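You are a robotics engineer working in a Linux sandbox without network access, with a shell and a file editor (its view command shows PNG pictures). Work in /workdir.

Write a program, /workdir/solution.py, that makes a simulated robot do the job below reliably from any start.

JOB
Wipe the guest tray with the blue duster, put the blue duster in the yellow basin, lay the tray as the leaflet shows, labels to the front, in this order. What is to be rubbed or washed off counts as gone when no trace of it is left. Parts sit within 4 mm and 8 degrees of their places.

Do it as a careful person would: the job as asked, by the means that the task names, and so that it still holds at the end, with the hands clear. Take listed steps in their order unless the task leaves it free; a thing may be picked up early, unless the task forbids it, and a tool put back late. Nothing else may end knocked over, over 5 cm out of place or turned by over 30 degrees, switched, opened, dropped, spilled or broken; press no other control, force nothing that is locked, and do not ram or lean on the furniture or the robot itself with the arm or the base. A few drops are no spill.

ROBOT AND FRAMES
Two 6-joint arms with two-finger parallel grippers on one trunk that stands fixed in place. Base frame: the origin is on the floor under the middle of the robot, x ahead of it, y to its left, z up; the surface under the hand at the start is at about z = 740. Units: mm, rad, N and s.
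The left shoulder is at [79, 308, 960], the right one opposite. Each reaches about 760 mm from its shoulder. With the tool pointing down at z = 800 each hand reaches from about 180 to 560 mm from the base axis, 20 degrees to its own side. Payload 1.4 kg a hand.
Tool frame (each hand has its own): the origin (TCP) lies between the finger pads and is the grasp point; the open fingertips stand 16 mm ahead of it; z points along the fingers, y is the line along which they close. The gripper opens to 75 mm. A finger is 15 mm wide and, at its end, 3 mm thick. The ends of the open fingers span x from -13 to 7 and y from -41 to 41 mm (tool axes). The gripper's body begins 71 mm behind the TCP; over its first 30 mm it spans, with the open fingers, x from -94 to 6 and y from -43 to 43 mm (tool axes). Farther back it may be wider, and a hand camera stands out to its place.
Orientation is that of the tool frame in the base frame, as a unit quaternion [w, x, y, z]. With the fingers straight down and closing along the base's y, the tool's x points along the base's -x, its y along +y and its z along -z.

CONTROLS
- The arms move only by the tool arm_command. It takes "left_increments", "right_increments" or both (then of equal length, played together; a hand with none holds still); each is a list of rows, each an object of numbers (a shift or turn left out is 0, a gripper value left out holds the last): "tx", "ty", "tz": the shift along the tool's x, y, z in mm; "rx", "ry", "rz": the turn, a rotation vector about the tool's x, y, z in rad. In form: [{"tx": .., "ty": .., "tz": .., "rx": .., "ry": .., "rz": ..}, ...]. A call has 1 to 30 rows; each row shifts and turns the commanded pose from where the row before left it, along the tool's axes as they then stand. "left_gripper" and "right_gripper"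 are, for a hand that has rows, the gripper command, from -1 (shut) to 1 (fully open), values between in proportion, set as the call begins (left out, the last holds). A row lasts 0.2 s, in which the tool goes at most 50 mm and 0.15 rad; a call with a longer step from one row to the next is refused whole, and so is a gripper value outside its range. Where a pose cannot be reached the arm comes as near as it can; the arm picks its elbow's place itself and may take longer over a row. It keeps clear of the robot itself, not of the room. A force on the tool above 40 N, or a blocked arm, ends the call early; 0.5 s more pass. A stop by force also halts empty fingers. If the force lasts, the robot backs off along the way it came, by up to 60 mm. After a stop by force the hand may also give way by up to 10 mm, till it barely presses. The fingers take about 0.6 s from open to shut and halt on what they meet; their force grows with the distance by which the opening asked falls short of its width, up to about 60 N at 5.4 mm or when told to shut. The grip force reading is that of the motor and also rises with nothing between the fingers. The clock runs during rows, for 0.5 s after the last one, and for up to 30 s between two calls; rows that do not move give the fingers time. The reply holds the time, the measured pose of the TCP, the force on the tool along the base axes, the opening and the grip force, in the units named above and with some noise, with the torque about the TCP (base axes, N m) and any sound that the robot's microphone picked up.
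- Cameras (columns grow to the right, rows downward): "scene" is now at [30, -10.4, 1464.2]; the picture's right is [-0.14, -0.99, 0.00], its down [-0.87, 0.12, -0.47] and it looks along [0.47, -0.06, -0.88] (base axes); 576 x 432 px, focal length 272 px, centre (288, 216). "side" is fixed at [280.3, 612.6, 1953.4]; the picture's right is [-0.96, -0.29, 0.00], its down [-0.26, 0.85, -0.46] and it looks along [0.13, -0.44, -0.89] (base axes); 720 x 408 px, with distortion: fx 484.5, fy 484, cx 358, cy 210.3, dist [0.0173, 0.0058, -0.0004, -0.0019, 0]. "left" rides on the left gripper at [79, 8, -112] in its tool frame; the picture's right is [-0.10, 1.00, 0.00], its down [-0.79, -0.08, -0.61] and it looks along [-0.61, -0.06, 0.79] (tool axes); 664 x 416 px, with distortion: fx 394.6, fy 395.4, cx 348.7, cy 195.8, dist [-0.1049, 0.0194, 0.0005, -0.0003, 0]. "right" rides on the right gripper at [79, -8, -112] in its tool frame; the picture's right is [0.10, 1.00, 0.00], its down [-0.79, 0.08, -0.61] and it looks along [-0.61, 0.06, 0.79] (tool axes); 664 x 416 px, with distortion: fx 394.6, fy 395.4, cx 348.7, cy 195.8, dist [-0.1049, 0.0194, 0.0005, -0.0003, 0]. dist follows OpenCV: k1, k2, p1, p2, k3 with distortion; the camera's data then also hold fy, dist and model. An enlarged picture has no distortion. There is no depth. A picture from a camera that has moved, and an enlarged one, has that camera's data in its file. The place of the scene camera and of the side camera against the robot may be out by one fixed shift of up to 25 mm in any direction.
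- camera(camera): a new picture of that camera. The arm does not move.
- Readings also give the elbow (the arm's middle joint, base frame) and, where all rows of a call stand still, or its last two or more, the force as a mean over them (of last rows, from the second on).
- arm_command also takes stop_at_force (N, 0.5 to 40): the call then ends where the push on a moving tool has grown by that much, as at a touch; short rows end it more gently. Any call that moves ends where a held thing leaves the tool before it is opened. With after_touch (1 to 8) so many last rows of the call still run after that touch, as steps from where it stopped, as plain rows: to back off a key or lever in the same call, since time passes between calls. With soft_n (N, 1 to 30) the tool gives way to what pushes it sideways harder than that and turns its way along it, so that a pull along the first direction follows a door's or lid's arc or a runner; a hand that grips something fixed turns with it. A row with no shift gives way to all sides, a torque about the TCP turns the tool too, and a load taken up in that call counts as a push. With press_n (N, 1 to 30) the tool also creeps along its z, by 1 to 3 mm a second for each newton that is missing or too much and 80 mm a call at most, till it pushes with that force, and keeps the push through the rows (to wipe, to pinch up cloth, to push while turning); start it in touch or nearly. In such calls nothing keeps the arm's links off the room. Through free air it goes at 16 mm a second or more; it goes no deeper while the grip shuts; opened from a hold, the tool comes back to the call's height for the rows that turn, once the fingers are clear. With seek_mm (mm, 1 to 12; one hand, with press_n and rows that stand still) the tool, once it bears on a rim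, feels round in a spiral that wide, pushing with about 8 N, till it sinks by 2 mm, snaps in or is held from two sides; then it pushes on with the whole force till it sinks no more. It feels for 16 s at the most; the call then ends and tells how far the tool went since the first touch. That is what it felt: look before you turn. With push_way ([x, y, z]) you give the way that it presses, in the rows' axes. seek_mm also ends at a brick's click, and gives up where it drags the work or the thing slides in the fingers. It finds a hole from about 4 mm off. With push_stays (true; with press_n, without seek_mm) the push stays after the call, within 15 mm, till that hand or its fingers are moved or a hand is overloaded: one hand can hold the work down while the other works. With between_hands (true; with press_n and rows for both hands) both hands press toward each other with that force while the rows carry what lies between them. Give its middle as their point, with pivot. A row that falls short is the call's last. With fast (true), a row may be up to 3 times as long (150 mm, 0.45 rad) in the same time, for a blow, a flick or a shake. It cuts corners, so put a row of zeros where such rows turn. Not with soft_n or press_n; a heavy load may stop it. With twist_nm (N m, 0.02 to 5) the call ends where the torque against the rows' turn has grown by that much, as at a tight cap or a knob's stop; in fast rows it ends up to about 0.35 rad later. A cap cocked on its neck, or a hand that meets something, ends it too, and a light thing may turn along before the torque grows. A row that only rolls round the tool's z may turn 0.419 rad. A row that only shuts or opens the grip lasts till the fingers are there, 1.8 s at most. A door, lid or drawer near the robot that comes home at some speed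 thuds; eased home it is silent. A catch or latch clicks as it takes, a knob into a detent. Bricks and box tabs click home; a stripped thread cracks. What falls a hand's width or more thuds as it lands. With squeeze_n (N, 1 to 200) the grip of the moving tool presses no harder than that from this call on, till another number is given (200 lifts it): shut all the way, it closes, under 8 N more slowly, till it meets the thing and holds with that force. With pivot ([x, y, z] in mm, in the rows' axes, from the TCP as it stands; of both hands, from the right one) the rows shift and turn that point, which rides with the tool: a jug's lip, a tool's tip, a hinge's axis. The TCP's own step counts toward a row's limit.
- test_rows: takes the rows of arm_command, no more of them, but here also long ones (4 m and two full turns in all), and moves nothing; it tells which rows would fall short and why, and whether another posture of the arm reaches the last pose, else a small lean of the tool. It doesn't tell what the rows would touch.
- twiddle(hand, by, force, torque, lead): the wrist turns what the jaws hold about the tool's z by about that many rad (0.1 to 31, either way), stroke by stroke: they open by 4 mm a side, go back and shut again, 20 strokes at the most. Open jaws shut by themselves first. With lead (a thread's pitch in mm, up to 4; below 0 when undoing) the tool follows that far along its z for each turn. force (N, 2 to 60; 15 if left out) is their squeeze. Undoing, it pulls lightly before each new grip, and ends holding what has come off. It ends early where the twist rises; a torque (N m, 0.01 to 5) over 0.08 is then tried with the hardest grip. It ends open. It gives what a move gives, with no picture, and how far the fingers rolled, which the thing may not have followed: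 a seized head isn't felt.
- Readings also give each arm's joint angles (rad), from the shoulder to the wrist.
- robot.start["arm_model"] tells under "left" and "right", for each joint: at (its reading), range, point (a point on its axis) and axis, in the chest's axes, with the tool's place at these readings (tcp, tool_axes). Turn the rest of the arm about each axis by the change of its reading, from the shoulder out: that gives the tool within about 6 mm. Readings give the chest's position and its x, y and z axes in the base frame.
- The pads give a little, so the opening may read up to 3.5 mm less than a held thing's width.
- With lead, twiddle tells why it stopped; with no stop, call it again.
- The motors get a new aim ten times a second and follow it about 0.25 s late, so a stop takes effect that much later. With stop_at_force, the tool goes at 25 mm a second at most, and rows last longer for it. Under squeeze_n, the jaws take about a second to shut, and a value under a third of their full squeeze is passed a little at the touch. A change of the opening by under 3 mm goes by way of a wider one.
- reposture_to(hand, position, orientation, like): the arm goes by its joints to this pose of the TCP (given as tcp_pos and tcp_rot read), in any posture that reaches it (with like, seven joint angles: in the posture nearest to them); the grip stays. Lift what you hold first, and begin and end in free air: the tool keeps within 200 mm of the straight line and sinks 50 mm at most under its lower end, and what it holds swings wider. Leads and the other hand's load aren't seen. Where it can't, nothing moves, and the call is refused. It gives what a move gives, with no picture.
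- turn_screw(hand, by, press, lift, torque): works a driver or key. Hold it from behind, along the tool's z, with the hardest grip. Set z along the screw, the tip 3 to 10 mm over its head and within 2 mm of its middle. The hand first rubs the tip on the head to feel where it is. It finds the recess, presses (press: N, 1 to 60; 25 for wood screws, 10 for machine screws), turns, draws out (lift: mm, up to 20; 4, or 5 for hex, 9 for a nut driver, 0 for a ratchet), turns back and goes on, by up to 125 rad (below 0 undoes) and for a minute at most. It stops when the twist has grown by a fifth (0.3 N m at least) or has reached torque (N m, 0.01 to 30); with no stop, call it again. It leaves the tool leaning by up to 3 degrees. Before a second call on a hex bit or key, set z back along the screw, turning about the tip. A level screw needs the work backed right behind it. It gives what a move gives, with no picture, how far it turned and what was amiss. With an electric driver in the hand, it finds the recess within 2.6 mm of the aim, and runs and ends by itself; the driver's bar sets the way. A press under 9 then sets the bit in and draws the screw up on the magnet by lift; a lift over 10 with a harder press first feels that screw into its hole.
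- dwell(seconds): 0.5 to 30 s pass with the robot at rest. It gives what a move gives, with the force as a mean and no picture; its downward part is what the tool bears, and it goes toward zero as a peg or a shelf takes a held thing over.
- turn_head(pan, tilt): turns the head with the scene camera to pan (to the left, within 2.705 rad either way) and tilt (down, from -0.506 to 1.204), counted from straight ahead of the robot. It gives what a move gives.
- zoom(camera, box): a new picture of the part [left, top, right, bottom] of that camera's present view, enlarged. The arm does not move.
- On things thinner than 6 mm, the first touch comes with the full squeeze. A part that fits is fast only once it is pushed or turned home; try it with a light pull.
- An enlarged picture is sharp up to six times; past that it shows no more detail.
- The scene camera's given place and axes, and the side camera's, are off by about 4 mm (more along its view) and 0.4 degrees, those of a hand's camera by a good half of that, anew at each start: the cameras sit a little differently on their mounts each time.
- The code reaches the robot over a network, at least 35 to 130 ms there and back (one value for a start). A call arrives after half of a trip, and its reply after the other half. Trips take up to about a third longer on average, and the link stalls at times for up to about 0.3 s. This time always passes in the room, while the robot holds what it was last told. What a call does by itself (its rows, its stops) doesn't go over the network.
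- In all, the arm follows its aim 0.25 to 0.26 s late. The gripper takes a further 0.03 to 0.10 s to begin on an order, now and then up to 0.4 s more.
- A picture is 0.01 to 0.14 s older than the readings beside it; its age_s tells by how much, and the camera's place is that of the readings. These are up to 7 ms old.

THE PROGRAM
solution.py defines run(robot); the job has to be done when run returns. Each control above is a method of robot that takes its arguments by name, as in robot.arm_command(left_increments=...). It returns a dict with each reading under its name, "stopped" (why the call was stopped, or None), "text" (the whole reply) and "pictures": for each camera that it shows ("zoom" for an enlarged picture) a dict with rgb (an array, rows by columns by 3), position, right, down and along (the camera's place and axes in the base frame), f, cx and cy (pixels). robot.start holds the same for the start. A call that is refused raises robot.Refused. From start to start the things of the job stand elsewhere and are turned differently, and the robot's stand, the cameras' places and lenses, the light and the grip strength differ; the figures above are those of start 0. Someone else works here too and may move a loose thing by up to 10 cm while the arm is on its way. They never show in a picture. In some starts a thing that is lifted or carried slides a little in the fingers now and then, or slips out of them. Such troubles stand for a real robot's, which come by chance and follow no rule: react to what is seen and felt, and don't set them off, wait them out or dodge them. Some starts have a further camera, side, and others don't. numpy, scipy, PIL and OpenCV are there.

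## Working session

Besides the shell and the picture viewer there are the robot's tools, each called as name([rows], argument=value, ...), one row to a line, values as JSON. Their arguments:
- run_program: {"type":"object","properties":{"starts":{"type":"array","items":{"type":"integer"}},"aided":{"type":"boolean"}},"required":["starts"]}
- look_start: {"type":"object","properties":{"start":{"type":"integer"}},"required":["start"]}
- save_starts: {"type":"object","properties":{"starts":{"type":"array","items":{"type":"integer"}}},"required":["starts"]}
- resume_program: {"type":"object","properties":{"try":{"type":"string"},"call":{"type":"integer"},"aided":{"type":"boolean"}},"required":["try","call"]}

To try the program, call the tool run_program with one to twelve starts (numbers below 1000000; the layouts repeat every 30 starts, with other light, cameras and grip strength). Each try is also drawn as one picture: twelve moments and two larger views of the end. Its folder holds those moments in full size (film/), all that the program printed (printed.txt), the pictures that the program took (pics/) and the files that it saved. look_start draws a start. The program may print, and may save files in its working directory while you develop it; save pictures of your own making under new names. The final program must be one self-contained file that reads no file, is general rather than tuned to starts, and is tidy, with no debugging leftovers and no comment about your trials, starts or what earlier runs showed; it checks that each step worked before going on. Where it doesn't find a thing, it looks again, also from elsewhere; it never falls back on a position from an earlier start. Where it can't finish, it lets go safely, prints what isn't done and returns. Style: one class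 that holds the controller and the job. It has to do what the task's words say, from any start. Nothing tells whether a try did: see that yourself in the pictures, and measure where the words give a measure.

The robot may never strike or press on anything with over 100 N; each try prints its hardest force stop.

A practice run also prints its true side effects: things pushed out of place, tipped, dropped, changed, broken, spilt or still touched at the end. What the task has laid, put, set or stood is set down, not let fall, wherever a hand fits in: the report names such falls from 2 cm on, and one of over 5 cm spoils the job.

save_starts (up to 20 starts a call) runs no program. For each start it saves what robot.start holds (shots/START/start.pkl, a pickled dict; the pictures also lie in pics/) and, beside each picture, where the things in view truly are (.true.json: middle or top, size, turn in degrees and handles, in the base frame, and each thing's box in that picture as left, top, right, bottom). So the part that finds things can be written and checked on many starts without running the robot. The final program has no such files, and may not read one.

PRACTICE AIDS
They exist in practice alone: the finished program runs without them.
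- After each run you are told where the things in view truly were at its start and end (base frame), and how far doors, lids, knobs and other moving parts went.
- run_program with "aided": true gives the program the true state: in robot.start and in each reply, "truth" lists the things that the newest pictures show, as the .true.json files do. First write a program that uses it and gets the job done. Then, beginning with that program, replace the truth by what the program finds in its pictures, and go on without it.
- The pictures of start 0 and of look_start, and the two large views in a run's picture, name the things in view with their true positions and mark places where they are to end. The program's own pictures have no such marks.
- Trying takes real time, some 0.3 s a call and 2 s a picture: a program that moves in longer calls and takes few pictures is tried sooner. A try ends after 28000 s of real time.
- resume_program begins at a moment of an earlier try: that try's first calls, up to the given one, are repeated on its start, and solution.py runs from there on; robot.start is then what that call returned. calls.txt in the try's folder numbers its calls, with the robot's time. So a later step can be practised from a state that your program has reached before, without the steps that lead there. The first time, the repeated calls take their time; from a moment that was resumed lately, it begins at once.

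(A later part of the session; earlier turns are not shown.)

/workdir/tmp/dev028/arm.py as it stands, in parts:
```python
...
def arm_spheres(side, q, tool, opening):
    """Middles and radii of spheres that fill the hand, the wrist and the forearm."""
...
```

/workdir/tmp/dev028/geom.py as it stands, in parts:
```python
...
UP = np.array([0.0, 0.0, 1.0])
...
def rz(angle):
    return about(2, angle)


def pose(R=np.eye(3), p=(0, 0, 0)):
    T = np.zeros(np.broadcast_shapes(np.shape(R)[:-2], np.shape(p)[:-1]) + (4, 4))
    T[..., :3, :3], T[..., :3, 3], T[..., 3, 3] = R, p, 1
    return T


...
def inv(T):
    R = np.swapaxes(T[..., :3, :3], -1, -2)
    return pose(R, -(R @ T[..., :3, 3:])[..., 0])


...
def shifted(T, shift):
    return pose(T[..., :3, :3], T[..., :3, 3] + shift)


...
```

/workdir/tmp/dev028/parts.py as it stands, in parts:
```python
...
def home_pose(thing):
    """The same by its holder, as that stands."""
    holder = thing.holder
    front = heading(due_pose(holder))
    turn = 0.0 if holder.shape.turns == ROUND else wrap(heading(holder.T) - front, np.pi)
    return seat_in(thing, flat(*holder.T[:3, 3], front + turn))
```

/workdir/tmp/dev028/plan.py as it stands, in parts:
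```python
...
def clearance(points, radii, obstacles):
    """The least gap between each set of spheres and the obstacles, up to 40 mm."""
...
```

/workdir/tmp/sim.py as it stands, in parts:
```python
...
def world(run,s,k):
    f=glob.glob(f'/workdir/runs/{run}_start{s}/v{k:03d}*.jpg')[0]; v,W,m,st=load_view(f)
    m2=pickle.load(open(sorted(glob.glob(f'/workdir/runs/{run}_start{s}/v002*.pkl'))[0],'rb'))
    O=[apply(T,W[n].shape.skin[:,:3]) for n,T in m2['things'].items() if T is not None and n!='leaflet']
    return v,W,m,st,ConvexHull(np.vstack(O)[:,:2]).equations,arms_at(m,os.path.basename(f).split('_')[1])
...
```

View /workdir/tmp/a.png

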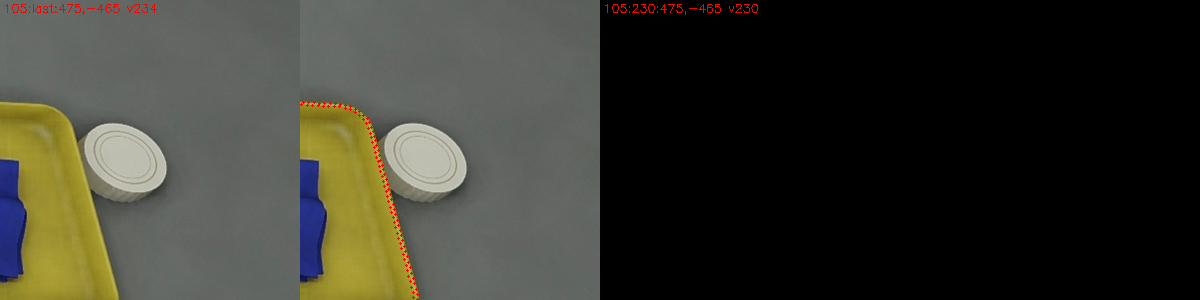

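```bash
cd /workdir && sed -n '878,1000p' runs/028_start109/trace.txt | grep -v "label" | cut -c1-210
```

```text
lay( soap )
take( soap <lay left cost 2.4 w58 op75/64 tilt5 to [383.  65. 748.]> )
  #562 994.5 rep hand=left like=[-2.3541112589632522, 0.28724009782828563, 0.0, 1.613654273978677, 1.2297842962103465, 1.5570652966489908, 0.009983188021360887] tcp [-152.  518.  949.] lag [  6.  16. -21.  -4. 
  #563 1001.1 arm left_in=30 tcp [332. 447. 924.] lag [-406.  149.  -15. -156.   20.  527.] F [-0.4, 0.2, -0.5] gap 35.2 
  #564 1003.5 arm left_in=9 tcp [418. 328. 880.] lag [ -3.  10. -11. -11.   0.  13.] F [-2.5, 0.0, -0.5] gap 35.2 
  look v144_left_soap <sup 0.76 n277 [-0.3 -0.4  0.2] [ 1. -3.  1.]>  soap:1.26[ 0.3 -0.4] 
  #566 1005.5 arm left_gr=1.0 left_in=6 tcp [427. 313. 783.] lag [-2. 13.  6. -5. 10.  6.] F [-0.4, 0.2, 0.8] gap 75.1 
  look v145_left_soap <sup 0.93 n113 [0.5 0.3 0.6] [ 1. -1.  0.]>  soap:1.33[0.2 0.1] 
  #568 1006.9 arm left_in=3 tcp [426. 315. 764.] lag [  8.  12.   8. -12.   8.  -4.] F [0.4, -0.6, 1.2] gap 75.1 
 settle -> 0
  #569 1009.1 arm squeeze=20.0 left_gr=-1.0 left_in=2 tcp [426. 316. 764.] lag [ 4. 12.  4. -7.  3. -2.] F [-0.3, -0.6, 2.4] gap 57.4 
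 take -> True
put( <lay left cost 3.6 w57 op57/63 tilt5 to [384.  65. 748.]> )
  #570 1015.8 arm left_in=30 tcp [370.  53. 822.] lag [ -1.  37.  29. -59.  -5.  -5.] F [-0.1, 0.1, 0.4] gap 57.4 
  #571 1016.6 arm left_in=1 tcp [369.  53. 806.] lag [  1.  11.   6. -11.  -4.  -3.] F [0.3, 0.7, -0.1] gap 57.4 
  look v146_left_soap <sup 0.74 n470 [ 0.1 -0.8  0. ] [-3.  1. -0.]>  soap dish:1.21[0.3 0.4] 
   grip [ 1.   0.1 -0.5 -0.1 -0.2  0.2] KNOWN
  #573 1018.0 arm left_in=3 tcp [377.  50. 787.] lag [  9.  33.  19. -20.  17.  -1.] F [-0.7, -0.5, 5.1] gap 57.4 
  look v147_left_soap <sup 0.71 n429 [ 0.1  0.5 -1.2] [-1.  2.  1.]>  soap dish:1.16[ 0.8 -0.2] 
   grip [ 0.1 -0.  -0.3 -0.   0.1  0. ] 
  #575 1019.3 arm left_in=2 tcp [378.  52. 786.] lag [ 5. 43.  3. -7. 16.  1.] F [-2.7, 1.1, 6.4] gap 57.4 
  #576 1020.3 arm left_in=2 tcp [378.  52. 786.] lag [ 3. 46.  2. -4. 26. 10.] F [-2.7, -0.1, 6.5] gap 57.4 
  #577 1021.3 arm left_in=2 tcp [378.  52. 786.] lag [ 2. 48.  2. -4. 28.  3.] F [-1.9, 0.8, 8.3] gap 57.4 
 settle -> 3
  look v148_left_soap <sup 0.72 n413 [-0.1 -0.5 -0.9] [-2.  1. -2.]>  soap dish:1.14[1.  0.3] 
   grip [-0.2  0.1 -0.1 -0.  -0.  -0. ] 
  #579 1022.6 arm left_in=2 tcp [377.  51. 786.] lag [ 5. 51.  2. -4. 29. -5.] F [-2.0, 0.6, 7.6] gap 57.4 
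  #580 1023.6 arm left_in=2 tcp [378.  52. 786.] lag [ 1. 54.  2. -4. 33.  1.] F [-2.8, 0.9, 7.7] gap 57.4 
  #581 1024.6 arm left_in=2 tcp [378.  52. 786.] lag [ 3. 55.  5. -6. 35.  3.] F [-2.9, 0.9, 8.6] gap 57.4 
 settle -> 3
 line_up -> False
 put -> False
put( <lay left cost 4.6 w57 op57/63 tilt7 to [386.  66. 748.]> )
  #582 1030.9 arm left_in=11 tcp [368.  53. 798.] lag [ -3.  15.   5. -10.   9.  -6.] F [-0.4, -0.1, 0.3] gap 57.4 
  look v149_left_soap <sup 0.74 n462 [-0.5 -1.7 -0.1] [ 0. -1. -5.]>  soap dish:1.21[ 0.3 -0.1] 
   grip [-0.1  0.4  0.1 -0.   0.2 -0.1] 
  #584 1033.0 arm left_in=3 tcp [378.  48. 787.] lag [ -2.  50.  23. -25.   7.   1.] F [-1.5, 0.5, 9.2] gap 57.4 
  look v150_left_soap <sup 0.71 n423 [-0.1  0.3 -0.6] [0. 2. 1.]>  soap dish:1.13[0.5 0. ] 
   grip [ 0.3 -0.4  0.1  0.  -0.2  0.1] 
  #586 1034.2 arm left_in=2 tcp [378.  48. 786.] lag [ 1. 58. 11.  1. 14.  1.] F [-3.6, 1.3, 9.1] gap 57.4 
  #587 1035.3 arm left_in=2 tcp [378.  48. 786.] lag [ 4. 63.  6.  8. 17.  3.] F [-2.8, 1.0, 9.7] gap 57.4 
  #588 1036.3 arm left_in=2 tcp [380.  48. 787.] lag [ 0. 61. 16.  2. 13.  3.] F [-4.1, 1.2, 11.8] gap 57.4 
 settle -> 3
  look v151_left_soap <sup 0.69 n415 [-0.2 -0.1 -0.6] [0. 1. 1.]>  soap dish:1.13[ 1.8 -0.2] 
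   grip [-0.1  0.1 -0.1 -0.   0.  -0. ] 
  #590 1037.5 arm left_in=2 tcp [381.  48. 786.] lag [ 1. 67.  6. 12. 16. 11.] F [-2.5, 1.6, 10.7] gap 57.4 
 settle -> 3
 line_up -> False
 put -> False
put( <set aside left cost 5.4 w57 op57/75 tilt6 to [325. 285. 740.]> )
  #591 1045.0 arm left_in=21 tcp [314. 267. 775.] lag [  4.  16.  -1.  -6.  -5. -10.] F [-0.5, -0.5, 0.6] gap 57.4 
  look v152_left_soap <sup 0.87 n27 [0.3 0.4 0.2] [ 1. -1.  0.]> UNPLACED 
   grip [ 0.1 -0.1 -0.1  0.  -0.1 -0. ] 
  #593 1046.7 arm left_in=4 tcp [309. 266. 765.] lag [  5.  39.   5. -59.  -8.  -7.] F [-2.3, 1.1, 11.7] gap 57.4 
  #594 1048.3 arm left_gr=1.0 left_in=2 tcp [315. 267. 759.] lag [  3.  18.   5. -16.  -8.  -7.] F [0.4, -0.1, 0.5] gap 74.7 
  #595 1049.5 arm left_in=3 tcp [311. 266. 785.] lag [  1. -15. -13.  10.   5.  -0.] F [0.0, -0.3, -0.7] gap 74.7 
   fit soap <sup 0.91 n78 [-14.3  -1.4   0. ] [  0.  -0. -11.]>
  look v153_left_soap <sup 0.53 n106 [1.3 0.7 1.3] [ 1. -4.  2.]>  soap:1.29[-14.3  -1.4] 
 put -> True
 NOT LAID soap [-218.9  -76.2   -8. ] due [-73.7 218.9] 59.0
lay( bottle stand )
take( bottle stand <nudge left cost 7.1 w52 op75/72 tilt30 to [461.  65. 744.]> )
  #597 1053.1 arm left_in=13 tcp [471. 104. 886.] lag [ -3.  15.  -7. -11.  13.  -9.] F [-1.8, 1.3, -0.1] gap 74.7 
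  look v154_left_bottle_stand <sup 0.83 n712 [-0.2 -0.  -0.1] [ 3. -2. -2.]>  bottle stand:1.28[ 0.1 -0.7] shower gel:0.90[-0.9  1.3] 
 take -> False
 LAID bottle stand [-0.4  0.1  0. ] due [0.1 0.4] 1.7
lay( soap )
take( soap <lay left cost 2.6 w38 op62/50 tilt10 to [389.  65. 748.]> )
  #599 1058.6 arm left_in=22 tcp [276. 284. 881.] lag [  5.  -8.   7. -13.  -9.   8.] F [1.2, 0.0, 0.3] gap 74.7 
  look v155_left_soap <sup 0.71 n483 [0.1 0.1 0.1] [-1. -2.  1.]>  soap:1.30[ 1.7 -0.1] 
  #601 1061.0 arm left_gr=0.65 left_in=8 tcp [304. 277. 779.] lag [  3.  15.   1. -10.   8.  -0.] F [-0.4, -1.7, 0.7] gap 61.7 
  look v156_left_soap <sup 0.78 n232 [0.4 0.6 0.7] [-0. -1. -0.]>  soap:1.27[ 0.  -0.4] 
  #603 1062.5 arm left_in=3 tcp [305. 276. 762.] lag [ -3.  17.  -0. -11.  -7.  -7.] F [-0.2, 1.3, 0.9] gap 61.7 
  #604 1063.5 arm left_in=2 tcp [309. 276. 765.] lag [-1. -7. -3. -9. -6.  0.] F [-0.1, 0.1, -0.7] gap 61.7 
 settle -> 1
  #605 1066.0 arm squeeze=20.0 left_gr=-1.0 left_in=2 tcp [309. 277. 765.] lag [-1. -7. -3. -9. -6.  0.] F [0.9, 0.2, -0.2] gap 37.4 
 take -> True
put( <lay left cost 2.3 w37 op37/49 tilt10 to [389.  65. 748.]> )
  #606 1071.1 arm left_in=22 tcp [383.  56. 803.] lag [ -1.  14.  10. -17.   6.   2.] F [0.4, 0.7, 0.0] gap 37.4 
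  look v157_left_soap <sup 0.74 n363 [ 1.2 -0.2  0. ] [-1. -2.  4.]>  soap dish:1.18[-0.  -0.4] 
   grip [ 0.5  0.3  0.   0.  -0.1  0.1] KNOWN
  #608 1072.6 arm left_in=3 tcp [385.  58. 782.] lag [  2.  11.   9. -16.  -5.  12.] F [0.7, -0.2, 1.0] gap 37.4 
  look v158_left_soap <sup 0.74 n263 [ 0.1  0.1 -0.3] [ 1.  0. -1.]>  soap dish:1.17[0.1 0.3] 
   grip [ 0.1 -0.2 -0.1  0.1  0.1 -0.1] 
  #610 1073.8 arm left_in=2 tcp [384.  56. 783.] lag [  2. -18.   0.  -7.  11.  -8.] F [1.8, -0.7, -0.6] gap 37.4 
  #611 1074.6 arm left_in=1 tcp [384.  56. 783.] lag [  1. -18.  -2.  -4.   3.   1.] F [0.9, -0.3, -0.4] gap 37.4 
  #612 1075.6 arm left_in=2 tcp [384.  56. 783.] lag [  1. -20.   0.  -6.   3.   2.] F [0.5, -1.2, -1.5] gap 37.4 
 settle -> 3
  look v159_left_soap <sup 0.73 n255 [ 0.3 -0.2  0.4] [ 1. -1. -1.]>  soap dish:1.17[0.  0.1] 
   grip [ 0.2  0.   0.2  0.   0.1 -0. ] 
  #614 1077.0 arm left_in=2 tcp [384.  56. 783.] lag [  0. -23.  -0.  -6.   2.   2.] F [0.3, 0.3, -1.1] gap 37.4 
  #615 1078.0 arm left_in=2 tcp [384.  55. 784.] lag [  4. -23.   1.  -6.   4.   2.] F [2.2, 0.5, -1.2] gap 37.4 
  #616 1078.8 arm left_in=1 tcp [385.  56. 785.] lag [  1. -19.  -1.  -4.  -4.   2.] F [1.1, -1.2, -0.7] gap 37.4 
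 settle -> 3
 line_up -> True
  #617 1080.0 arm left_gr=0.32 left_in=2 tcp [385.  56. 785.] lag [  1. -20.  -1.  -4.  -5.   2.] F [0.6, -0.4, -0.2] gap 49.3 
  #618 1081.1 arm left_in=2 tcp [384.  56. 798.] lag [  0. -18. -16.  11.   1.   2.] F [-0.1, -0.1, -0.4] gap 49.3 
  look v160_left_soap <sup 0.75 n431 [-0.3 -0.3  0.1] [ 1.  0. -1.]>  soap:1.25[ 0.1 -0.2] 
 put -> True
 NOT LAID soap [ 1.  -1.6  0. ] due [ 3.1 -0.1] 0.0
lay( soap )
 LAID soap [ 1.  -1.6  0. ] due [ 3.1 -0.1] 0.0
lay( back glass )
take( back glass <set aside right cost 7.0 w53 op75/73 tilt60 to [295.  45. 740.]> )
  #620 1088.4 arm left_in=30 tcp [  33.  501. 1012.] lag [ 656.  424. -206. -206.   -6.   -3.] F [0.0, 1.4, 0.5] gap 49.3 
  #621 1090.2 arm left_in=6 tcp [-157.  516.  950.] lag [  1.  10.  -2. -19.  -6.  -0.] F [0.9, -0.9, 0.4] gap 49.3 
  #622 1091.0 rep hand=right like=[-2.352966561817153, 0.30940876079143875, 0.0, 1.5946317376631156, 1.2234619449038755, 1.5779822258215008, 0.009003905592422938] tcp [-158. -520.  946.] lag [-4.  4. -2.  1.  4
  #623 1097.6 arm right_i=30 tcp [ 616. -257.  898.] lag [  5.  22. -22.   0.   9.   9.] F [0.7, -0.1, 0.0] gap 63.9 
  look v161_right_back_glass <sup 0.62 n173 [-0.8 -0.6  2. ] [-1. -1. -2.]>  back glass:1.01[-1.5  0.4] 
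  #625 1100.2 arm right_g=1.0 right_i=9 tcp [ 742. -256.  845.] lag [ -2.  15.  20. -22.  -5.  -6.] F [0.6, 0.2, 1.0] gap 75.1 
  look v162_right_back_glass <sup 0.54 n95 [-0.3 -0.4 -1.3] [-1.  2. -0.]>  back glass:0.98[-0.1 -0.2] 
  #627 1101.8 arm right_i=4 tcp [ 740. -254.  806.] lag [  6.  23.   2. -17.   5.  -1.] F [0.8, 0.5, -0.3] gap 75.1 
  #628 1102.8 arm right_i=2 tcp [ 740. -253.  804.] lag [  3.   1.   5. -13.  -6.   1.] F [-0.2, -0.1, 0.4] gap 75.1 
 settle -> 1
  #629 1105.3 arm squeeze=20.0 right_g=-1.0 right_i=2 tcp [ 741. -253.  805.] lag [ 3.  3.  1. -3. -4.  3.] F [-0.4, 0.2, 0.8] gap 52.5 
 take -> True
put( <set aside right cost 2.4 w52 op52/72 tilt61 to [295.  45. 740.]> )
```

```bash
cd /workdir && rm -f tmp/a.png; ./py ../tmp/sh.py 028_start109 0.8 146_ 147_ 151_ 159_; cat > tmp/gaps.py <<'E'
# gaps.py RUN start NNN... : clearance of the hand from each thing at these views
from sim import *
run,s=sys.argv[1:3]
for k in sys.argv[3:]:
    v,W,m,st,region,arms=world(run,s,int(k)); side=os.path.basename(glob.glob(f'/workdir/runs/{run}_start{s}/v{int(k):03d}*.jpg')[0]).split('_')[1]
    a=[a for a in arms if a.name==side][0]
    P,R=arm_spheres(a.side,m['q'],m['tool'],m['gap'])
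    print(k,'tool',m['tool'][:3,3].round(1),'x',m['tool'][:3,0].round(2),'z',m['tool'][:3,2].round(2),m['held'] and (m['tool']@m['grip'])[:3,3].round(1),{n:round(float(clearance(P,R,[t])),1) for n,t in W.items() if t.T is not None and n!=m['held'] and clearance(P,R,[t])<12})
E
./py ../tmp/gaps.py 028 109 146 147 148 150 151 158 159; grep -n "HAND_SPHERES" -A22 dev/arm.py | sed -n 1,70p
```

```text
146 tool [371.8  65.8 804.5] x [-1.    0.02 -0.09] z [ 0.09  0.01 -1.  ] [382.1  65.9 780.3] {}
147 tool [379.1  61.7 785.9] x [-0.99 -0.   -0.11] z [ 0.11 -0.01 -0.99] [389.7  61.6 762.1] {'soap dish': 8.8, 'conditioner': -2.3, 'shower gel': 1.3, 'shampoo': 8.1, 'body lotion': 2.3}
148 tool [379.8  63.8 784.8] x [-0.99 -0.   -0.12] z [ 0.12  0.   -0.99] [390.8  64.1 761.1] {'soap dish': 8.8, 'conditioner': -1.9, 'shower gel': -0.1, 'shampoo': 7.0, 'body lotion': 2.6}
150 tool [380.8  61.  785.7] x [-0.99 -0.01 -0.11] z [ 0.11 -0.01 -0.99] [391.4  61.  761.7] {'soap dish': 8.3, 'conditioner': -2.7, 'shower gel': 0.4, 'shampoo': 7.5, 'body lotion': 1.9}
151 tool [382.5  59.9 786. ] x [-0.99 -0.01 -0.11] z [ 0.11 -0.01 -0.99] [393.3  60.1 762.1] {'soap dish': 8.2, 'conditioner': -4.4, 'shower gel': 0.9, 'shampoo': 8.0, 'body lotion': 0.1}
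158 tool [387.4  70.3 780.8] x [-0.01  0.99 -0.17] z [-0.01 -0.17 -0.99] [387.4  66.6 756.4] {'soap dish': 3.3, 'shower gel': 11.6}
159 tool [385.9  69.1 781.1] x [-0.02  0.98 -0.18] z [-0.01 -0.18 -0.98] [385.8  65.4 756.4] {'soap dish': 2.8}
144:HAND_SPHERES = hand_spheres()
145-
146-
147-def hand_points(opening):
148-    """Middles of the hand's spheres in the tool frame, for one or many openings."""
149:    sideways = np.asarray(opening, float)[..., None] / 2 * HAND_SPHERES[:, 4]
150:    return HAND_SPHERES[:, :3] + sideways[..., None] * [0, 1, 0]
151-
152-
153-def arm_spheres(side, q, tool, opening):
154-    """Middles and radii of spheres that fill the hand, the wrist and the forearm."""
155-    points = chain(side, q)[0]
156-    shares = np.array([[0.0], [0.25], [0.5], [0.75]])
157-    fore = points[..., 3:4, :] + shares * (points[..., 2:3, :] - points[..., 3:4, :])
158-    return (np.concatenate([apply(tool, hand_points(opening)), points[..., 4:5, :], fore], -2),
159:            np.r_[HAND_SPHERES[:, 3], [45] * 5])
160-
161-
162-def body_gap(side, q, opening):
163-    """How far the hand stays from where the robot halts it, near the plate or the shoulder of its own body."""
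164-    points = apply(tool_pose(side, q), hand_points(opening))
165-    plate = distance(points, solid(320, 856, 0, 600, 851), np.eye(4))
166-    shoulder = np.hypot(points[..., 0] - 60, points[..., 1] - 300 * side) - 66
167:    guards = 6 * np.abs(HAND_SPHERES[:, 4]) + 13 * (HAND_SPHERES[:, 0] > 70)
168:    return (np.minimum(plate, shoulder) - HAND_SPHERES[:, 3] - guards).min(-1)
169-
170-
171-def hand_shape(opening):
172-    """The hand as something that hides things from a camera."""
173-    def section(z, side):
174-        back, thickness = finger_section(z)
175-        return [[x, side * (opening / 2 + y), z] for x in (7, back) for y in (0, thickness)]
176-
177-    fingers = [convex(section(low, side) + section(high, side))
178-               for side in (-1, 1) for low, high in ((16, -15), (-15, -40), (-40, -70))]
179-    return Record(halo=3.0, screens=fingers + [box((-97, 8), (-45, 45), (-100, -68)),
180-                                               box((-84, -4), (-40, 40), (-215, -100))])
181-
182-
183-def arm_shape(side, q):
184-    """The links of an arm and its camera as something that hides things from the head."""
185-    points, _, T = chain(side, q)
186-    cube = box((-1, 1), (-1, 1), (-1, 1)).points
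187-    links = [(points[1], points[2], 42), (points[2], points[3], 45), (points[3], points[4], 42),
188-             (apply(T, [0, 0, -113]), apply(T, [80, 0, -113]), 22)]
189-    return Record(halo=12.0, screens=[convex(np.r_[a + r * cube, b + r * cube]) for a, b, r in links])
```

View /workdir/tmp/a.png

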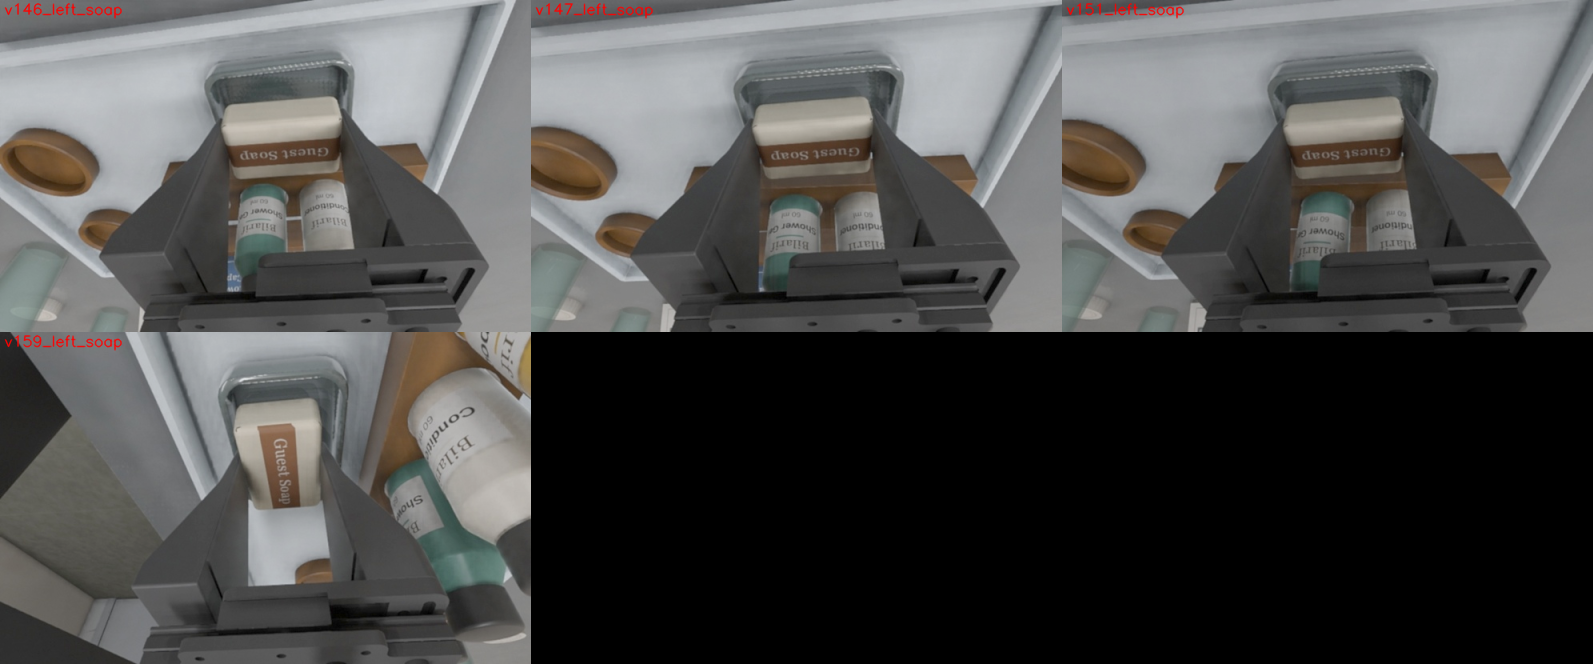

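```bash
cd /workdir && sed -n 1,143p dev/arm.py; cat > tmp/g2.py <<'E'
from sim import *
v,W,m,st,region,arms=world('028',109,146); a=arms[0]
t=W['soap']; T=home_pose(t); T=min([T,T@pose(rz(np.pi))],key=lambda X:np.linalg.norm(X[:3,:3]-(m['tool']@m['grip'])[:3,:3]))
print(T[:3,3])
for d in (2.5,5.5,8.5,11.5,15,20):
    tool=shifted(T@inv(m['grip']),d*UP); P,R=arm_spheres(a.side,m['q'],tool,57.4)
    print(d,tool[:3,3].round(1),tool[:3,2].round(2),{n:round(float(clearance(P,R,[t])),1) for n,t in W.items() if t.T is not None and n!='soap' and clearance(P,R,[t])<12})
E
./py ../tmp/g2.py; grep -h "put( <lay" -B0 runs/028_start1*/trace.txt | wc -l; grep -c "line_up -> False" runs/028_start1*/trace.txt
```

```text
# ---------------------------------------------------------------- the arms
# Joints, from the shoulder out: swing, lift, elbow, wrist pitch, wrist roll, spin. The elbow is
# kept bent, since a nearly straight arm follows its commands poorly.

SIDES = {"left": 1.0, "right": -1.0}
JOINT_AXES = (2, 1, 1, 1, 0, 2)
LINKS = np.array([[20, 0, 0], [0, 0, 264], [-60, 0, 245], [0, 0, 74], [0, 0, 0], [44, 0, 166.3]])
JOINT_LOW = np.array([-2.55, -1.53, 0.58, -1.536, -1.53, -2.059])
JOINT_HIGH = np.array([2.55, 2.05, 3.05, 1.536, 1.53, 2.059])
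FRICTION = np.array([4.5, 15.5, 6.5, 7.5, 9.3, 6.3]) / 1000
SAG = np.array([0.0, -1.3, -2.6, 0.0, 0.0, 0.0]) / 1000
SCATTER = np.array([1.8, 3.5, 4.5, 3.5, 2.2, 2.6]) / 1000
BACKLASH = np.array([2.4, 0.9, 0.4, 0.8, 1.5, 1.0]) / 1000
FULL_OPENING = 75.0


def chain(side, q):
    """Points on the joints' axes, the axes and the tool's pose, for one or many sets of angles."""
    R, p = np.eye(3), np.array([60, 300 * side, 960]) + np.zeros(q.shape[:-1] + (3,))
    points, axes = [], []
    for k, (axis, link) in enumerate(zip(JOINT_AXES, LINKS)):
        R = R @ about(axis, q[..., k])
        points.append(p)
        axes.append(R[..., axis])
        p = p + R @ link
    return np.stack(points, -2), np.stack(axes, -2), pose(R, p)


def tool_pose(side, q):
    return chain(side, q)[2]


def bending(q):
    """How far the joints give under the arm's weight, beyond what their readings show."""
    upper, fore, wrist = np.moveaxis(np.cumsum(q[..., 1:4], -1), -1, 0)
    loads = np.stack([np.sin(upper), np.sin(fore - 0.24), np.sin(wrist), np.sin(q[..., 4]) * np.cos(wrist)], -1)
    return loads @ np.array([[0, 6.4, 0, 0, 0, 0], [0, 3.9, 2.4, 0, 0, 0], [0, 1.4, 0.9, 12.2, 0, 0],
                             [0, 0, 0, 0, 11.1, 0]]) / 1000


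def joint_rates(side, q, point):
    """How a point that rides on the tool shifts and turns with each joint."""
    points, axes, _ = chain(side, q)
    return np.c_[np.cross(axes, point - points), axes].T


def solve_joints(side, T, least_elbow=None):
    """Joint angles for one or many tool poses; not a number where the arm is too short.

    Given a least angle for the elbow, the arm falls short of a pose rather than stretch beyond it.
    """
    wrist = T[..., :3, 3] - T[..., :3, :3] @ LINKS[5] - [60, 300 * side, 960]
    swing = np.arctan2(wrist[..., 1], wrist[..., 0])
    M = rz(-swing) @ T[..., :3, :3]
    pitch = np.arctan2(M[..., 0, 2], M[..., 2, 2]) % (2 * np.pi)
    out = np.hypot(wrist[..., 0], wrist[..., 1]) - LINKS[0, 0] - LINKS[3, 2] * np.sin(pitch)
    up = wrist[..., 2] - LINKS[3, 2] * np.cos(pitch)
    upper, fore = np.linalg.norm(LINKS[1:3], axis=1)
    cosine = (out ** 2 + up ** 2 - upper ** 2 - fore ** 2) / (2 * upper * fore)
    crook = np.arctan2(-LINKS[2, 0], LINKS[2, 2])
    if least_elbow is not None:
        cosine = np.minimum(cosine, np.cos(least_elbow - crook))
    bend = np.arccos(np.where(np.abs(cosine) < 1, cosine, np.nan))
    lift = np.arctan2(out, up) - np.arctan2(fore * np.sin(bend), upper + fore * cosine)
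    elbow = bend + crook
    return np.stack([swing, lift, elbow, pitch - lift - elbow, -np.arcsin(M[..., 1, 2].clip(-1, 1)),
                     np.arctan2(M[..., 1, 0], M[..., 1, 1])], -1)


def joint_room(q):
    """How far the angles stay from the nearest limit."""
    return np.nan_to_num(np.minimum(q - JOINT_LOW, JOINT_HIGH - q).min(-1), nan=-1.0)


def read_joints(reply, name):
    """The joint angles of a reply, refined by the tool's place, which is given more finely."""
    side, raw = SIDES[name], reply[name + "_joint angles"]
    q = np.array([-side * raw[0], raw[1], raw[3], raw[4], side * (np.pi / 2 - raw[5]), -side * raw[6]])
    place = tool_pose(side, q)[:3, 3]
    rates = joint_rates(side, q, place)[:3]
    return q + rates.T @ np.linalg.solve(rates @ rates.T + 300 ** 2 * np.eye(3),
                                         reply[name + "_tcp_pos"] - place)


def robot_joints(side, q):
    """The angles as the robot counts them."""
    return np.array([-side * q[0], q[1], 0, q[2], q[3], np.pi / 2 - side * q[4], -side * q[5]])


def row_between(A, B):
    step = inv(A) @ B
    return np.r_[step[:3, 3], rotvec(step[:3, :3])]


def joint_line(start, end, count):
    return start + (end - start) * np.linspace(0, 1, count + 1)[1:, None]


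def tool_line(A, B, step, turn):
    """Poses that lead straight from A to B, at most a step and a turn apart."""
    move = between(A, B)
    count = int(max(np.linalg.norm(move[:3]) / step, np.linalg.norm(move[3:]) / turn)) + 1
    return np.array([twist(move * k / count, A[:3, 3]) @ A for k in range(1, count + 1)])


def least_joints(rates, miss):
    """The joint steps that best make up for a miss, given that each joint that moves adds scatter."""
    best, lowest_cost = np.zeros(6), np.inf
    for code in range(1, 64):
        used = (code >> np.arange(6)) % 2 == 1
        step = np.zeros(6)
        step[used] = np.linalg.lstsq(rates[:, used], miss, rcond=None)[0]
        cost = ((rates @ step - miss) ** 2).sum() + ((rates * SCATTER)[:, used] ** 2).sum()
        if cost < lowest_cost and np.abs(step[used]).min() > 0.0016:
            best, lowest_cost = step, cost
    return best


def finger_section(z):
    """Back edge and thickness of a finger at this height along the tool."""
    levels = (-70, -50, -40, -30, -15, 0, 16)
    return (np.interp(z, levels, (-97, -86, -62, -50, -35, -22, -6)),
            np.interp(z, levels, (28, 28, 25, 18, 10, 6, 3)))


def hand_spheres():
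    """Spheres that fill the hand: x, y, z, radius, and which way each moves as the fingers open."""
    rows = []
    for z in (14.5, 9, 3, -4, -12, -21, -31, -42, -56):
        back, thickness = finger_section(z)
        radius = thickness / 2
        count = int((7 - back - thickness) / max(thickness, 6)) + 2
        for x in np.linspace(back + radius, 7 - radius, count):
            rows += [[x, side * radius, z, radius, side] for side in (-1, 1)]
    rows += [[x, y, -84, 15, 0] for x in np.linspace(-84, -6, 5) for y in (-30, -10, 10, 30)]
    rows += [[-44, 0, z, radius, 0] for z, radius in ((-115, 36), (-145, 38), (-172, 45))]
    rows += [[x, 0, -113, 9, 0] for x in (10, 27, 44, 61)]
    rows += [[79.5 + x, y, -113.5 + z, 8.5, 0] for y in (-13, 0, 13) for x, z in ((1, 6), (6, -1), (-1, -6), (-6, 1))]
    return np.array(rows)


[383.92  65.48 748.  ]
2.5 [373.7  65.4 774.8] [ 0.09 -0.   -1.  ] {'soap dish': 6.6, 'conditioner': 0.7, 'shower gel': -0.5, 'shampoo': 6.5, 'body lotion': 5.3}
5.5 [373.7  65.4 777.8] [ 0.09 -0.   -1.  ] {'soap dish': 7.0, 'conditioner': 0.7, 'shower gel': -0.5, 'shampoo': 6.5, 'body lotion': 5.3}
8.5 [373.7  65.4 780.8] [ 0.09 -0.   -1.  ] {'soap dish': 7.8, 'conditioner': 0.7, 'shower gel': -0.5, 'shampoo': 6.5, 'body lotion': 5.3}
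11.5 [373.7  65.4 783.8] [ 0.09 -0.   -1.  ] {'soap dish': 9.4, 'conditioner': 0.8, 'shower gel': -0.3, 'shampoo': 6.6, 'body lotion': 5.4}
15 [373.7  65.4 787.3] [ 0.09 -0.   -1.  ] {'soap dish': 11.9, 'conditioner': 1.7, 'shower gel': 0.7, 'shampoo': 7.3, 'body lotion': 6.1}
20 [373.7  65.4 792.3] [ 0.09 -0.   -1.  ] {'conditioner': 4.2, 'shower gel': 3.3, 'shampoo': 9.1, 'body lotion': 8.1}
475
runs/028_start100/trace.txt:0
runs/028_start101/trace.txt:0
runs/028_start102/trace.txt:1
runs/028_start103/trace.txt:0
runs/028_start104/trace.txt:0
runs/028_start105/trace.txt:0
runs/028_start106/trace.txt:0
runs/028_start107/trace.txt:1
runs/028_start108/trace.txt:0
runs/028_start109/trace.txt:3
runs/028_start110/trace.txt:0
runs/028_start111/trace.txt:1
```

```bash
cd /workdir && sed -n '1000,1120p' runs/028_start109/trace.txt | grep -v "label" | cut -c1-200
```

```text
put( <set aside right cost 2.4 w52 op52/72 tilt61 to [295.  45. 740.]> )
  #630 1112.0 arm right_i=30 tcp [301.  28. 860.] lag [  3.  40.  29. -62. -22.  -1.] F [0.3, 0.8, -1.3] gap 52.5 
  #631 1112.8 arm right_i=1 tcp [300.  28. 843.] lag [  2.   9.   5.  -6. -22.  -2.] F [1.1, 0.5, -0.5] gap 52.5 
  look v163_right_back_glass <sup 0.89 n18 [ 0.6 -0.1 -0.3] [-1. -1. -1.]> UNPLACED 
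   grip [ 0.5 -0.3 -0.2  0.1  0.  -0.3] KNOWN
  #633 1114.6 arm right_i=5 tcp [302.  28. 811.] lag [ -4.  18.   8. -20. -10. -10.] F [-1.0, 0.7, 0.7] gap 52.5 
  #634 1115.8 arm right_g=0.93 right_i=2 tcp [304.  30. 810.] lag [ -4.  17.   7.  -6. -11. -10.] F [0.7, 0.5, 0.0] gap 72.4 
  #635 1117.0 arm right_i=3 tcp [304.  30. 853.] lag [  0. -10. -17.  16.  -2.  -6.] F [0.0, -0.3, -1.3] gap 72.4 
  look v164_right_back_glass <sup 0.69 n95 [0.2 0.1 0.9] [ 1. -2. -0.]>  back glass:1.26[-0.1 -0.4] 
 put -> True
 NOT LAID back glass [-157.7 -216.1   -8. ] due [-214.8  155.6] 0.2
lay( back glass )
take( back glass <lay right cost 0.0 w53 op75/73 tilt5 to [ 511. -113.  748.]> )
  #637 1123.6 arm right_i=28 tcp [291.  42. 885.] lag [  6.  17. -13.  11.  13.  12.] F [-0.3, -1.2, -0.3] gap 72.4 
  look v165_right_back_glass <sup 0.68 n788 [ 0.9 -0.3  0.3] [ 0. -1. -0.]>  back glass:1.12[-0.9  2.6] 
  #639 1125.3 arm right_g=1.0 right_i=4 tcp [298.  38. 851.] lag [ -5.  11.  17. -16.  -8.  -9.] F [-0.3, 0.2, -0.4] gap 72.4 
  look v166_right_back_glass <sup 0.69 n519 [ 0.3 -0.2 -0.1] [-0.  0. -0.]>  back glass:1.10[-0.   0.1] 
  #641 1126.9 arm right_i=4 tcp [299.  37. 820.] lag [-1. 15.  7. -6.  6. -3.] F [-0.1, -0.4, 0.0] gap 72.4 
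 settle -> 0
  #642 1129.3 arm squeeze=20.0 right_g=-1.0 right_i=2 tcp [298.  36. 818.] lag [-0. 10.  5. -3.  6. -1.] F [-1.6, -1.3, 1.0] gap 52.4 
 take -> True
put( <lay right cost 0.0 w52 op52/72 tilt5 to [ 511. -113.  748.]> )
  #643 1136.0 arm right_i=30 tcp [ 491. -121.  939.] lag [ -23.   35.  314. -340.   27. -270.] F [0.0, 0.5, -0.8] gap 52.4 
  #644 1138.2 arm right_i=8 tcp [ 511. -126.  850.] lag [  3.   7.   8. -11.  10.   2.] F [-1.0, 0.2, -0.3] gap 52.4 
  look v167_right_back_glass <sup 0.78 n569 [-0.6  2.3  0.9] [ 7. -3.  5.]>  back coaster:0.94[-0.8  0.1] 
   grip [ 0.8  0.1 -1.   0.   0.2  0. ] KNOWN
enter( right <lay right cost 0.0 w52 op52/72 tilt5 to [ 511. -113.  748.]>  )
  #646 1140.3 arm right_i=6 tcp [ 506. -127.  836.] lag [ -3. -30.   8. -17.   0.  -7.] F [1.6, 0.9, -1.5] gap 52.4 
  look v168_right_back_glass <sup 0.81 n435 [ 0.8 -1.9  0.2] [-3. -3. -3.]>  back coaster:0.96[-0.6  0.1] 
   grip [-0.3  0.  -0.5 -0.1 -0.1 -0. ] 
  #648 1141.6 arm right_i=2 tcp [ 508. -129.  838.] lag [ -1. -28.  -0. -12.  10.   0.] F [0.6, 0.6, -1.2] gap 52.4 
  #649 1142.6 arm right_i=2 tcp [ 508. -129.  840.] lag [  2. -24.  -2.  -3.   4.  -8.] F [1.5, 0.3, -1.9] gap 52.4 
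  #650 1143.4 arm right_i=1 tcp [ 509. -128.  839.] lag [-0. -8. -4. -6.  2.  5.] F [1.0, 0.0, -1.2] gap 52.4 
 settle -> 3
  #651 1148.0 arm right_i=20 tcp [ 508. -127.  825.] lag [  5.  13. -16.   5.  11.   2.] F [-1.6, -1.1, -0.9] gap 52.4 
 enter -> True
 insert -> True
  look v169_right_back_glass <sup 0.82 n405 [0.6 0.1 0.2] [ 2. -3.  0.]>  back coaster:0.93[-3.3 -0.7] 
   grip [ 0.3 -0.  -0.2  0.1  0.   0. ] 
  #653 1149.3 arm right_i=2 tcp [ 511. -125.  825.] lag [  3.  -7.  -1. -18. -10. -11.] F [-1.4, -1.7, -0.6] gap 52.4 
  #654 1150.3 arm right_i=2 tcp [ 512. -124.  825.] lag [ -0.  -8.   1. -18.  -2.  -8.] F [-1.6, 0.5, -1.1] gap 52.4 
  #655 1151.3 arm right_i=2 tcp [ 513. -123.  825.] lag [ -0.  -8.   0.  -6.   1. -13.] F [-0.3, -0.6, -1.7] gap 52.4 
 settle -> 3
  look v170_right_back_glass <sup 0.78 n451 [-0.1 -0.1 -0.2] [0. 2. 1.]>  back coaster:0.95[2.8 2.9] 
   grip [-0.   0.2 -0.1 -0.   0.  -0. ] 
  #657 1152.8 arm right_i=3 tcp [ 511. -124.  825.] lag [  1.  -9.   2.  -5. -10.   9.] F [-1.2, -0.7, -0.8] gap 52.4 
 settle -> 1
 line_up -> True
  #658 1154.0 arm right_g=0.93 right_i=2 tcp [ 511. -124.  825.] lag [  0.  -8.   2.  -5. -10.   6.] F [-0.7, -0.7, -1.0] gap 72.3 
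  #659 1155.2 arm right_i=3 tcp [ 513. -124.  863.] lag [  2. -28.   6.  -0.  -1.   0.] F [1.2, 0.8, -0.3] gap 72.3 
  look v171_right_back_glass <sup 0.72 n774 [0.1 0.1 0.5] [-2.  1. -1.]>  back coaster:1.00[-1.6  0.5] back glass:1.02[-0.2  0.4] 
 put -> True
 LAID back glass [0.2 2.1 0. ] due [0.1 0.9] 0.9
lay( soap )
take( soap <set aside left cost 11.4 w38 op52/58 tilt3 to [325. 285. 740.]> )
  #661 1167.4 arm right_i=30 tcp [ 124. -499. 1013.] lag [-1111.   392.  -178.  -209.   -11.    67.] F [0.2, -0.5, -0.3] gap 72.3 
  #662 1170.0 arm right_i=10 tcp [-157. -517.  949.] lag [ 4.  9. -6. -9. -2. 15.] F [-1.7, -0.7, 0.0] gap 72.3 
  #663 1170.8 rep hand=left like=[-2.3599988777842356, 0.3075492745147043, 0.0, 1.58348656054268, 1.242257239520106, 1.5760009404688378, 0.003000154865629097] tcp [-159.  517.  950.] lag [  1.   5.   
  #664 1177.4 arm left_in=30 tcp [393. 281. 935.] lag [-549.  188.  -88. -123.   35.  263.] F [-1.0, 0.4, -0.9] gap 49.3 
  #665 1179.7 arm left_in=8 tcp [376.  82. 891.] lag [ -1.  12.  -7. -11.   5.  15.] F [-2.2, 1.6, -0.3] gap 49.3 
  look v172_left_soap <sup 0.76 n824 [0.3 0.3 0.4] [ 1. -2.  3.]>  soap:1.30[-0.8  0.5] 
 take -> False
 LAID soap [ 0.6 -1.5  0. ] due [ 2.9 -0.2] 0.3
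lay( front glass )
take( front glass <lay right cost 0.0 w53 op75/73 tilt5 to [ 416. -112.  748.]> )
  #667 1186.7 arm left_in=30 tcp [-91. 518. 979.] lag [184. 167. -81. -98.  -8.   4.] F [0.4, -1.5, 0.1] gap 49.3 
  #668 1187.8 arm left_in=2 tcp [-156.  515.  951.] lag [  6.  12.  -2. -18.  -3.   6.] F [0.7, -0.9, -0.5] gap 49.3 
  #669 1188.6 rep hand=right like=[-2.3613157448230875, 0.30087736499251383, 0.0, 1.5943876440218603, 1.233839896943502, 1.5601710661006654, -0.007045480327254953] tcp [-157. -518.  949.] lag [  4.   
  #670 1195.3 arm right_i=30 tcp [ 406. -474.  957.] lag [ 582.  393. -347.  -45.   45. -679.] F [-1.7, -0.5, -0.3] gap 72.3 
  #671 1198.3 arm right_i=12 tcp [ 549. -240.  882.] lag [  4.  16. -12.   2.   8. -10.] F [-2.1, -0.7, -0.5] gap 72.3 
  look v173_right_front_glass <sup 0.62 n604 [ 0.9 -0.3  0.5] [-2.  0. -2.]>  front glass:0.91[-0.9  1.7] 
  #673 1200.1 arm right_g=1.0 right_i=4 tcp [ 552. -237.  848.] lag [  5.  28. -16.   5.   1.   7.] F [-1.8, -0.9, 0.4] gap 72.3 
  look v174_right_front_glass <sup 0.67 n470 [ 0.6 -0.1  0.1] [0. 2. 1.]>  front glass:0.98[0.2 0. ] 
  #675 1201.7 arm right_i=4 tcp [ 554. -237.  818.] lag [ 3. 21. -2. -2.  0.  6.] F [0.8, 0.1, -0.6] gap 72.3 
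 settle -> 0
  #676 1204.1 arm squeeze=20.0 right_g=-1.0 right_i=2 tcp [ 552. -238.  815.] lag [ 3. 15. -8.  5.  0.  4.] F [0.7, 0.1, 1.9] gap 52.1 
 take -> True
put( <lay right cost 0.0 w52 op52/72 tilt5 to [ 415. -112.  748.]> )
  #677 1209.0 arm right_i=21 tcp [ 413. -123.  853.] lag [ 2. 14. -5.  1.  1.  4.] F [0.0, 0.0, -0.2] gap 52.1 
  look v175_right_front_glass <sup 0.71 n471 [ 1.  -0.9 -0.4] [-1.  2. -3.]>  front coaster:1.00[-0.3 -0.1] 
   grip [ 0.3 -0.9 -0.5  0.9 -0.3  0.2] KNOWN
enter( right <lay right cost 0.0 w52 op52/72 tilt5 to [ 415. -112.  748.]>  )
  #679 1210.6 arm right_i=3 tcp [ 416. -131.  841.] lag [ -2. -22.  -0.  -3.  -5.  -5.] F [0.5, 0.8, -1.4] gap 52.1 
  look v176_right_front_glass <sup 0.70 n470 [-0.5 -0.1  0.1] [0. 3. 0.]>  front coaster:1.12[0.1 0.2] 
   grip [ 0.  -0.5 -0.3  0.2 -0.1  0.1] 
  #681 1211.8 arm right_i=2 tcp [ 415. -130.  840.] lag [ -1. -22.  -6.   4.  -5.  -0.] F [0.2, 0.3, -1.9] gap 52.1 
  #682 1212.7 arm right_i=1 tcp [ 416. -130.  842.] lag [  0. -19.  -9.   9.   1.  -0.] F [0.3, -0.1, -0.6] gap 52.1 
 settle -> 2
  #683 1215.5 arm right_i=11 tcp [ 414. -127.  828.] lag [  6.  17. -19.   9.   9.  12.] F [-0.5, -0.5, 0.0] gap 52.1 
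 enter -> True
 insert -> True
  look v177_right_front_glass <sup 0.71 n405 [-0.4  0.1  0.3] [-1.  3.  2.]>  front coaster:1.02[-0.1 -0.4] 
   grip [ 0.4  0.1  0.2 -0.1  0.2 -0. ] 
  #685 1216.7 arm right_i=2 tcp [ 416. -125.  828.] lag [ 3. -2. -5. -3. -9.  8.] F [1.6, 0.4, -0.2] gap 52.1 
 settle -> 1
  look v178_right_front_glass <sup 0.70 n405 [0.5 1.  0.5] [ 1. -0.  0.]>  front coaster:0.94[0.1 1. ] 
   grip [ 0.3  0.   0.2  0.1 -0.1  0. ] 
  #687 1218.0 arm right_i=2 tcp [ 416. -126.  828.] lag [  1.  -3.  -8.   1. -14.  -4.] F [-1.1, 0.4, 1.2] gap 52.1 
  #688 1219.0 arm right_i=2 tcp [ 416. -126.  828.] lag [ 9. -2. -8.  5. -3. -9.] F [-0.9, 0.1, -0.4] gap 52.1 
  #689 1220.0 arm right_i=2 tcp [ 416. -125.  828.] lag [  3.  -2.  -8.   7. -15.   8.] F [1.1, 0.4, 0.0] gap 52.1 
 settle -> 3
 line_up -> True
  #690 1221.3 arm right_g=0.92 right_i=2 tcp [ 416. -125.  828.] lag [  4.  -2.  -8.   7. -11.   9.] F [0.2, 0.4, -0.3] gap 72.5 
  #691 1222.5 arm right_i=3 tcp [ 416. -126.  865.] lag [  3. -18. -11.  10.  -3.   1.] F [0.3, 0.3, -1.0] gap 72.5 
  look v179_right_front_glass <sup 0.66 n734 [-1.1  0.3  0.1] [-1. -0.  2.]>  front glass:0.88[0.8 0.5] 
 put -> True
 LAID front glass [1.6 0.6 0. ] due [ 1.6 -1.1] 1.8
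lay( bottle stand )
fetch( bottle stand )
 fetch -> False
take( bottle stand <nudge left cost 6.7 w52 op75/72 tilt25 to [461.  65. 744.]> )
  #693 1229.4 arm right_i=30 tcp [ -92. -519.  977.] lag [-171.  170.  -96.  -78.   -1.   20.] F [1.4, 1.5, -1.6] gap 72.5 
  #694 1230.4 arm right_i=2 tcp [-155. -519.  949.] lag [ -1.  12. -13.  -1.  -1.  11.] F [1.1, 1.9, -0.4] gap 72.5 
  #695 1231.2 rep hand=left like=[-2.3580957445497988, 0.3045241822229396, 0.0, 1.5850617041537203, 1.2479366918320116, 1.583047343332625, 0.011987737436941693] tcp [-158.  516.  951.] lag [  4.   9. 
  #696 1237.7 arm left_in=29 tcp [471.  92. 896.] lag [ -3.  16. -10. -13.   9. -12.] F [-2.2, 1.0, 0.0] gap 49.3 
  look v180_left_bottle_stand <sup 0.82 n743 [ 0.1 -0.2  0.5] [ 1. -3. -1.]>  bottle stand:1.24[-0.5 -0.2] 
 take -> False
 LAID bottle stand [-0.7 -0.2  0. ] due [-0.2  0.7] 1.6
lay( soap dish )
fetch( soap dish )
```

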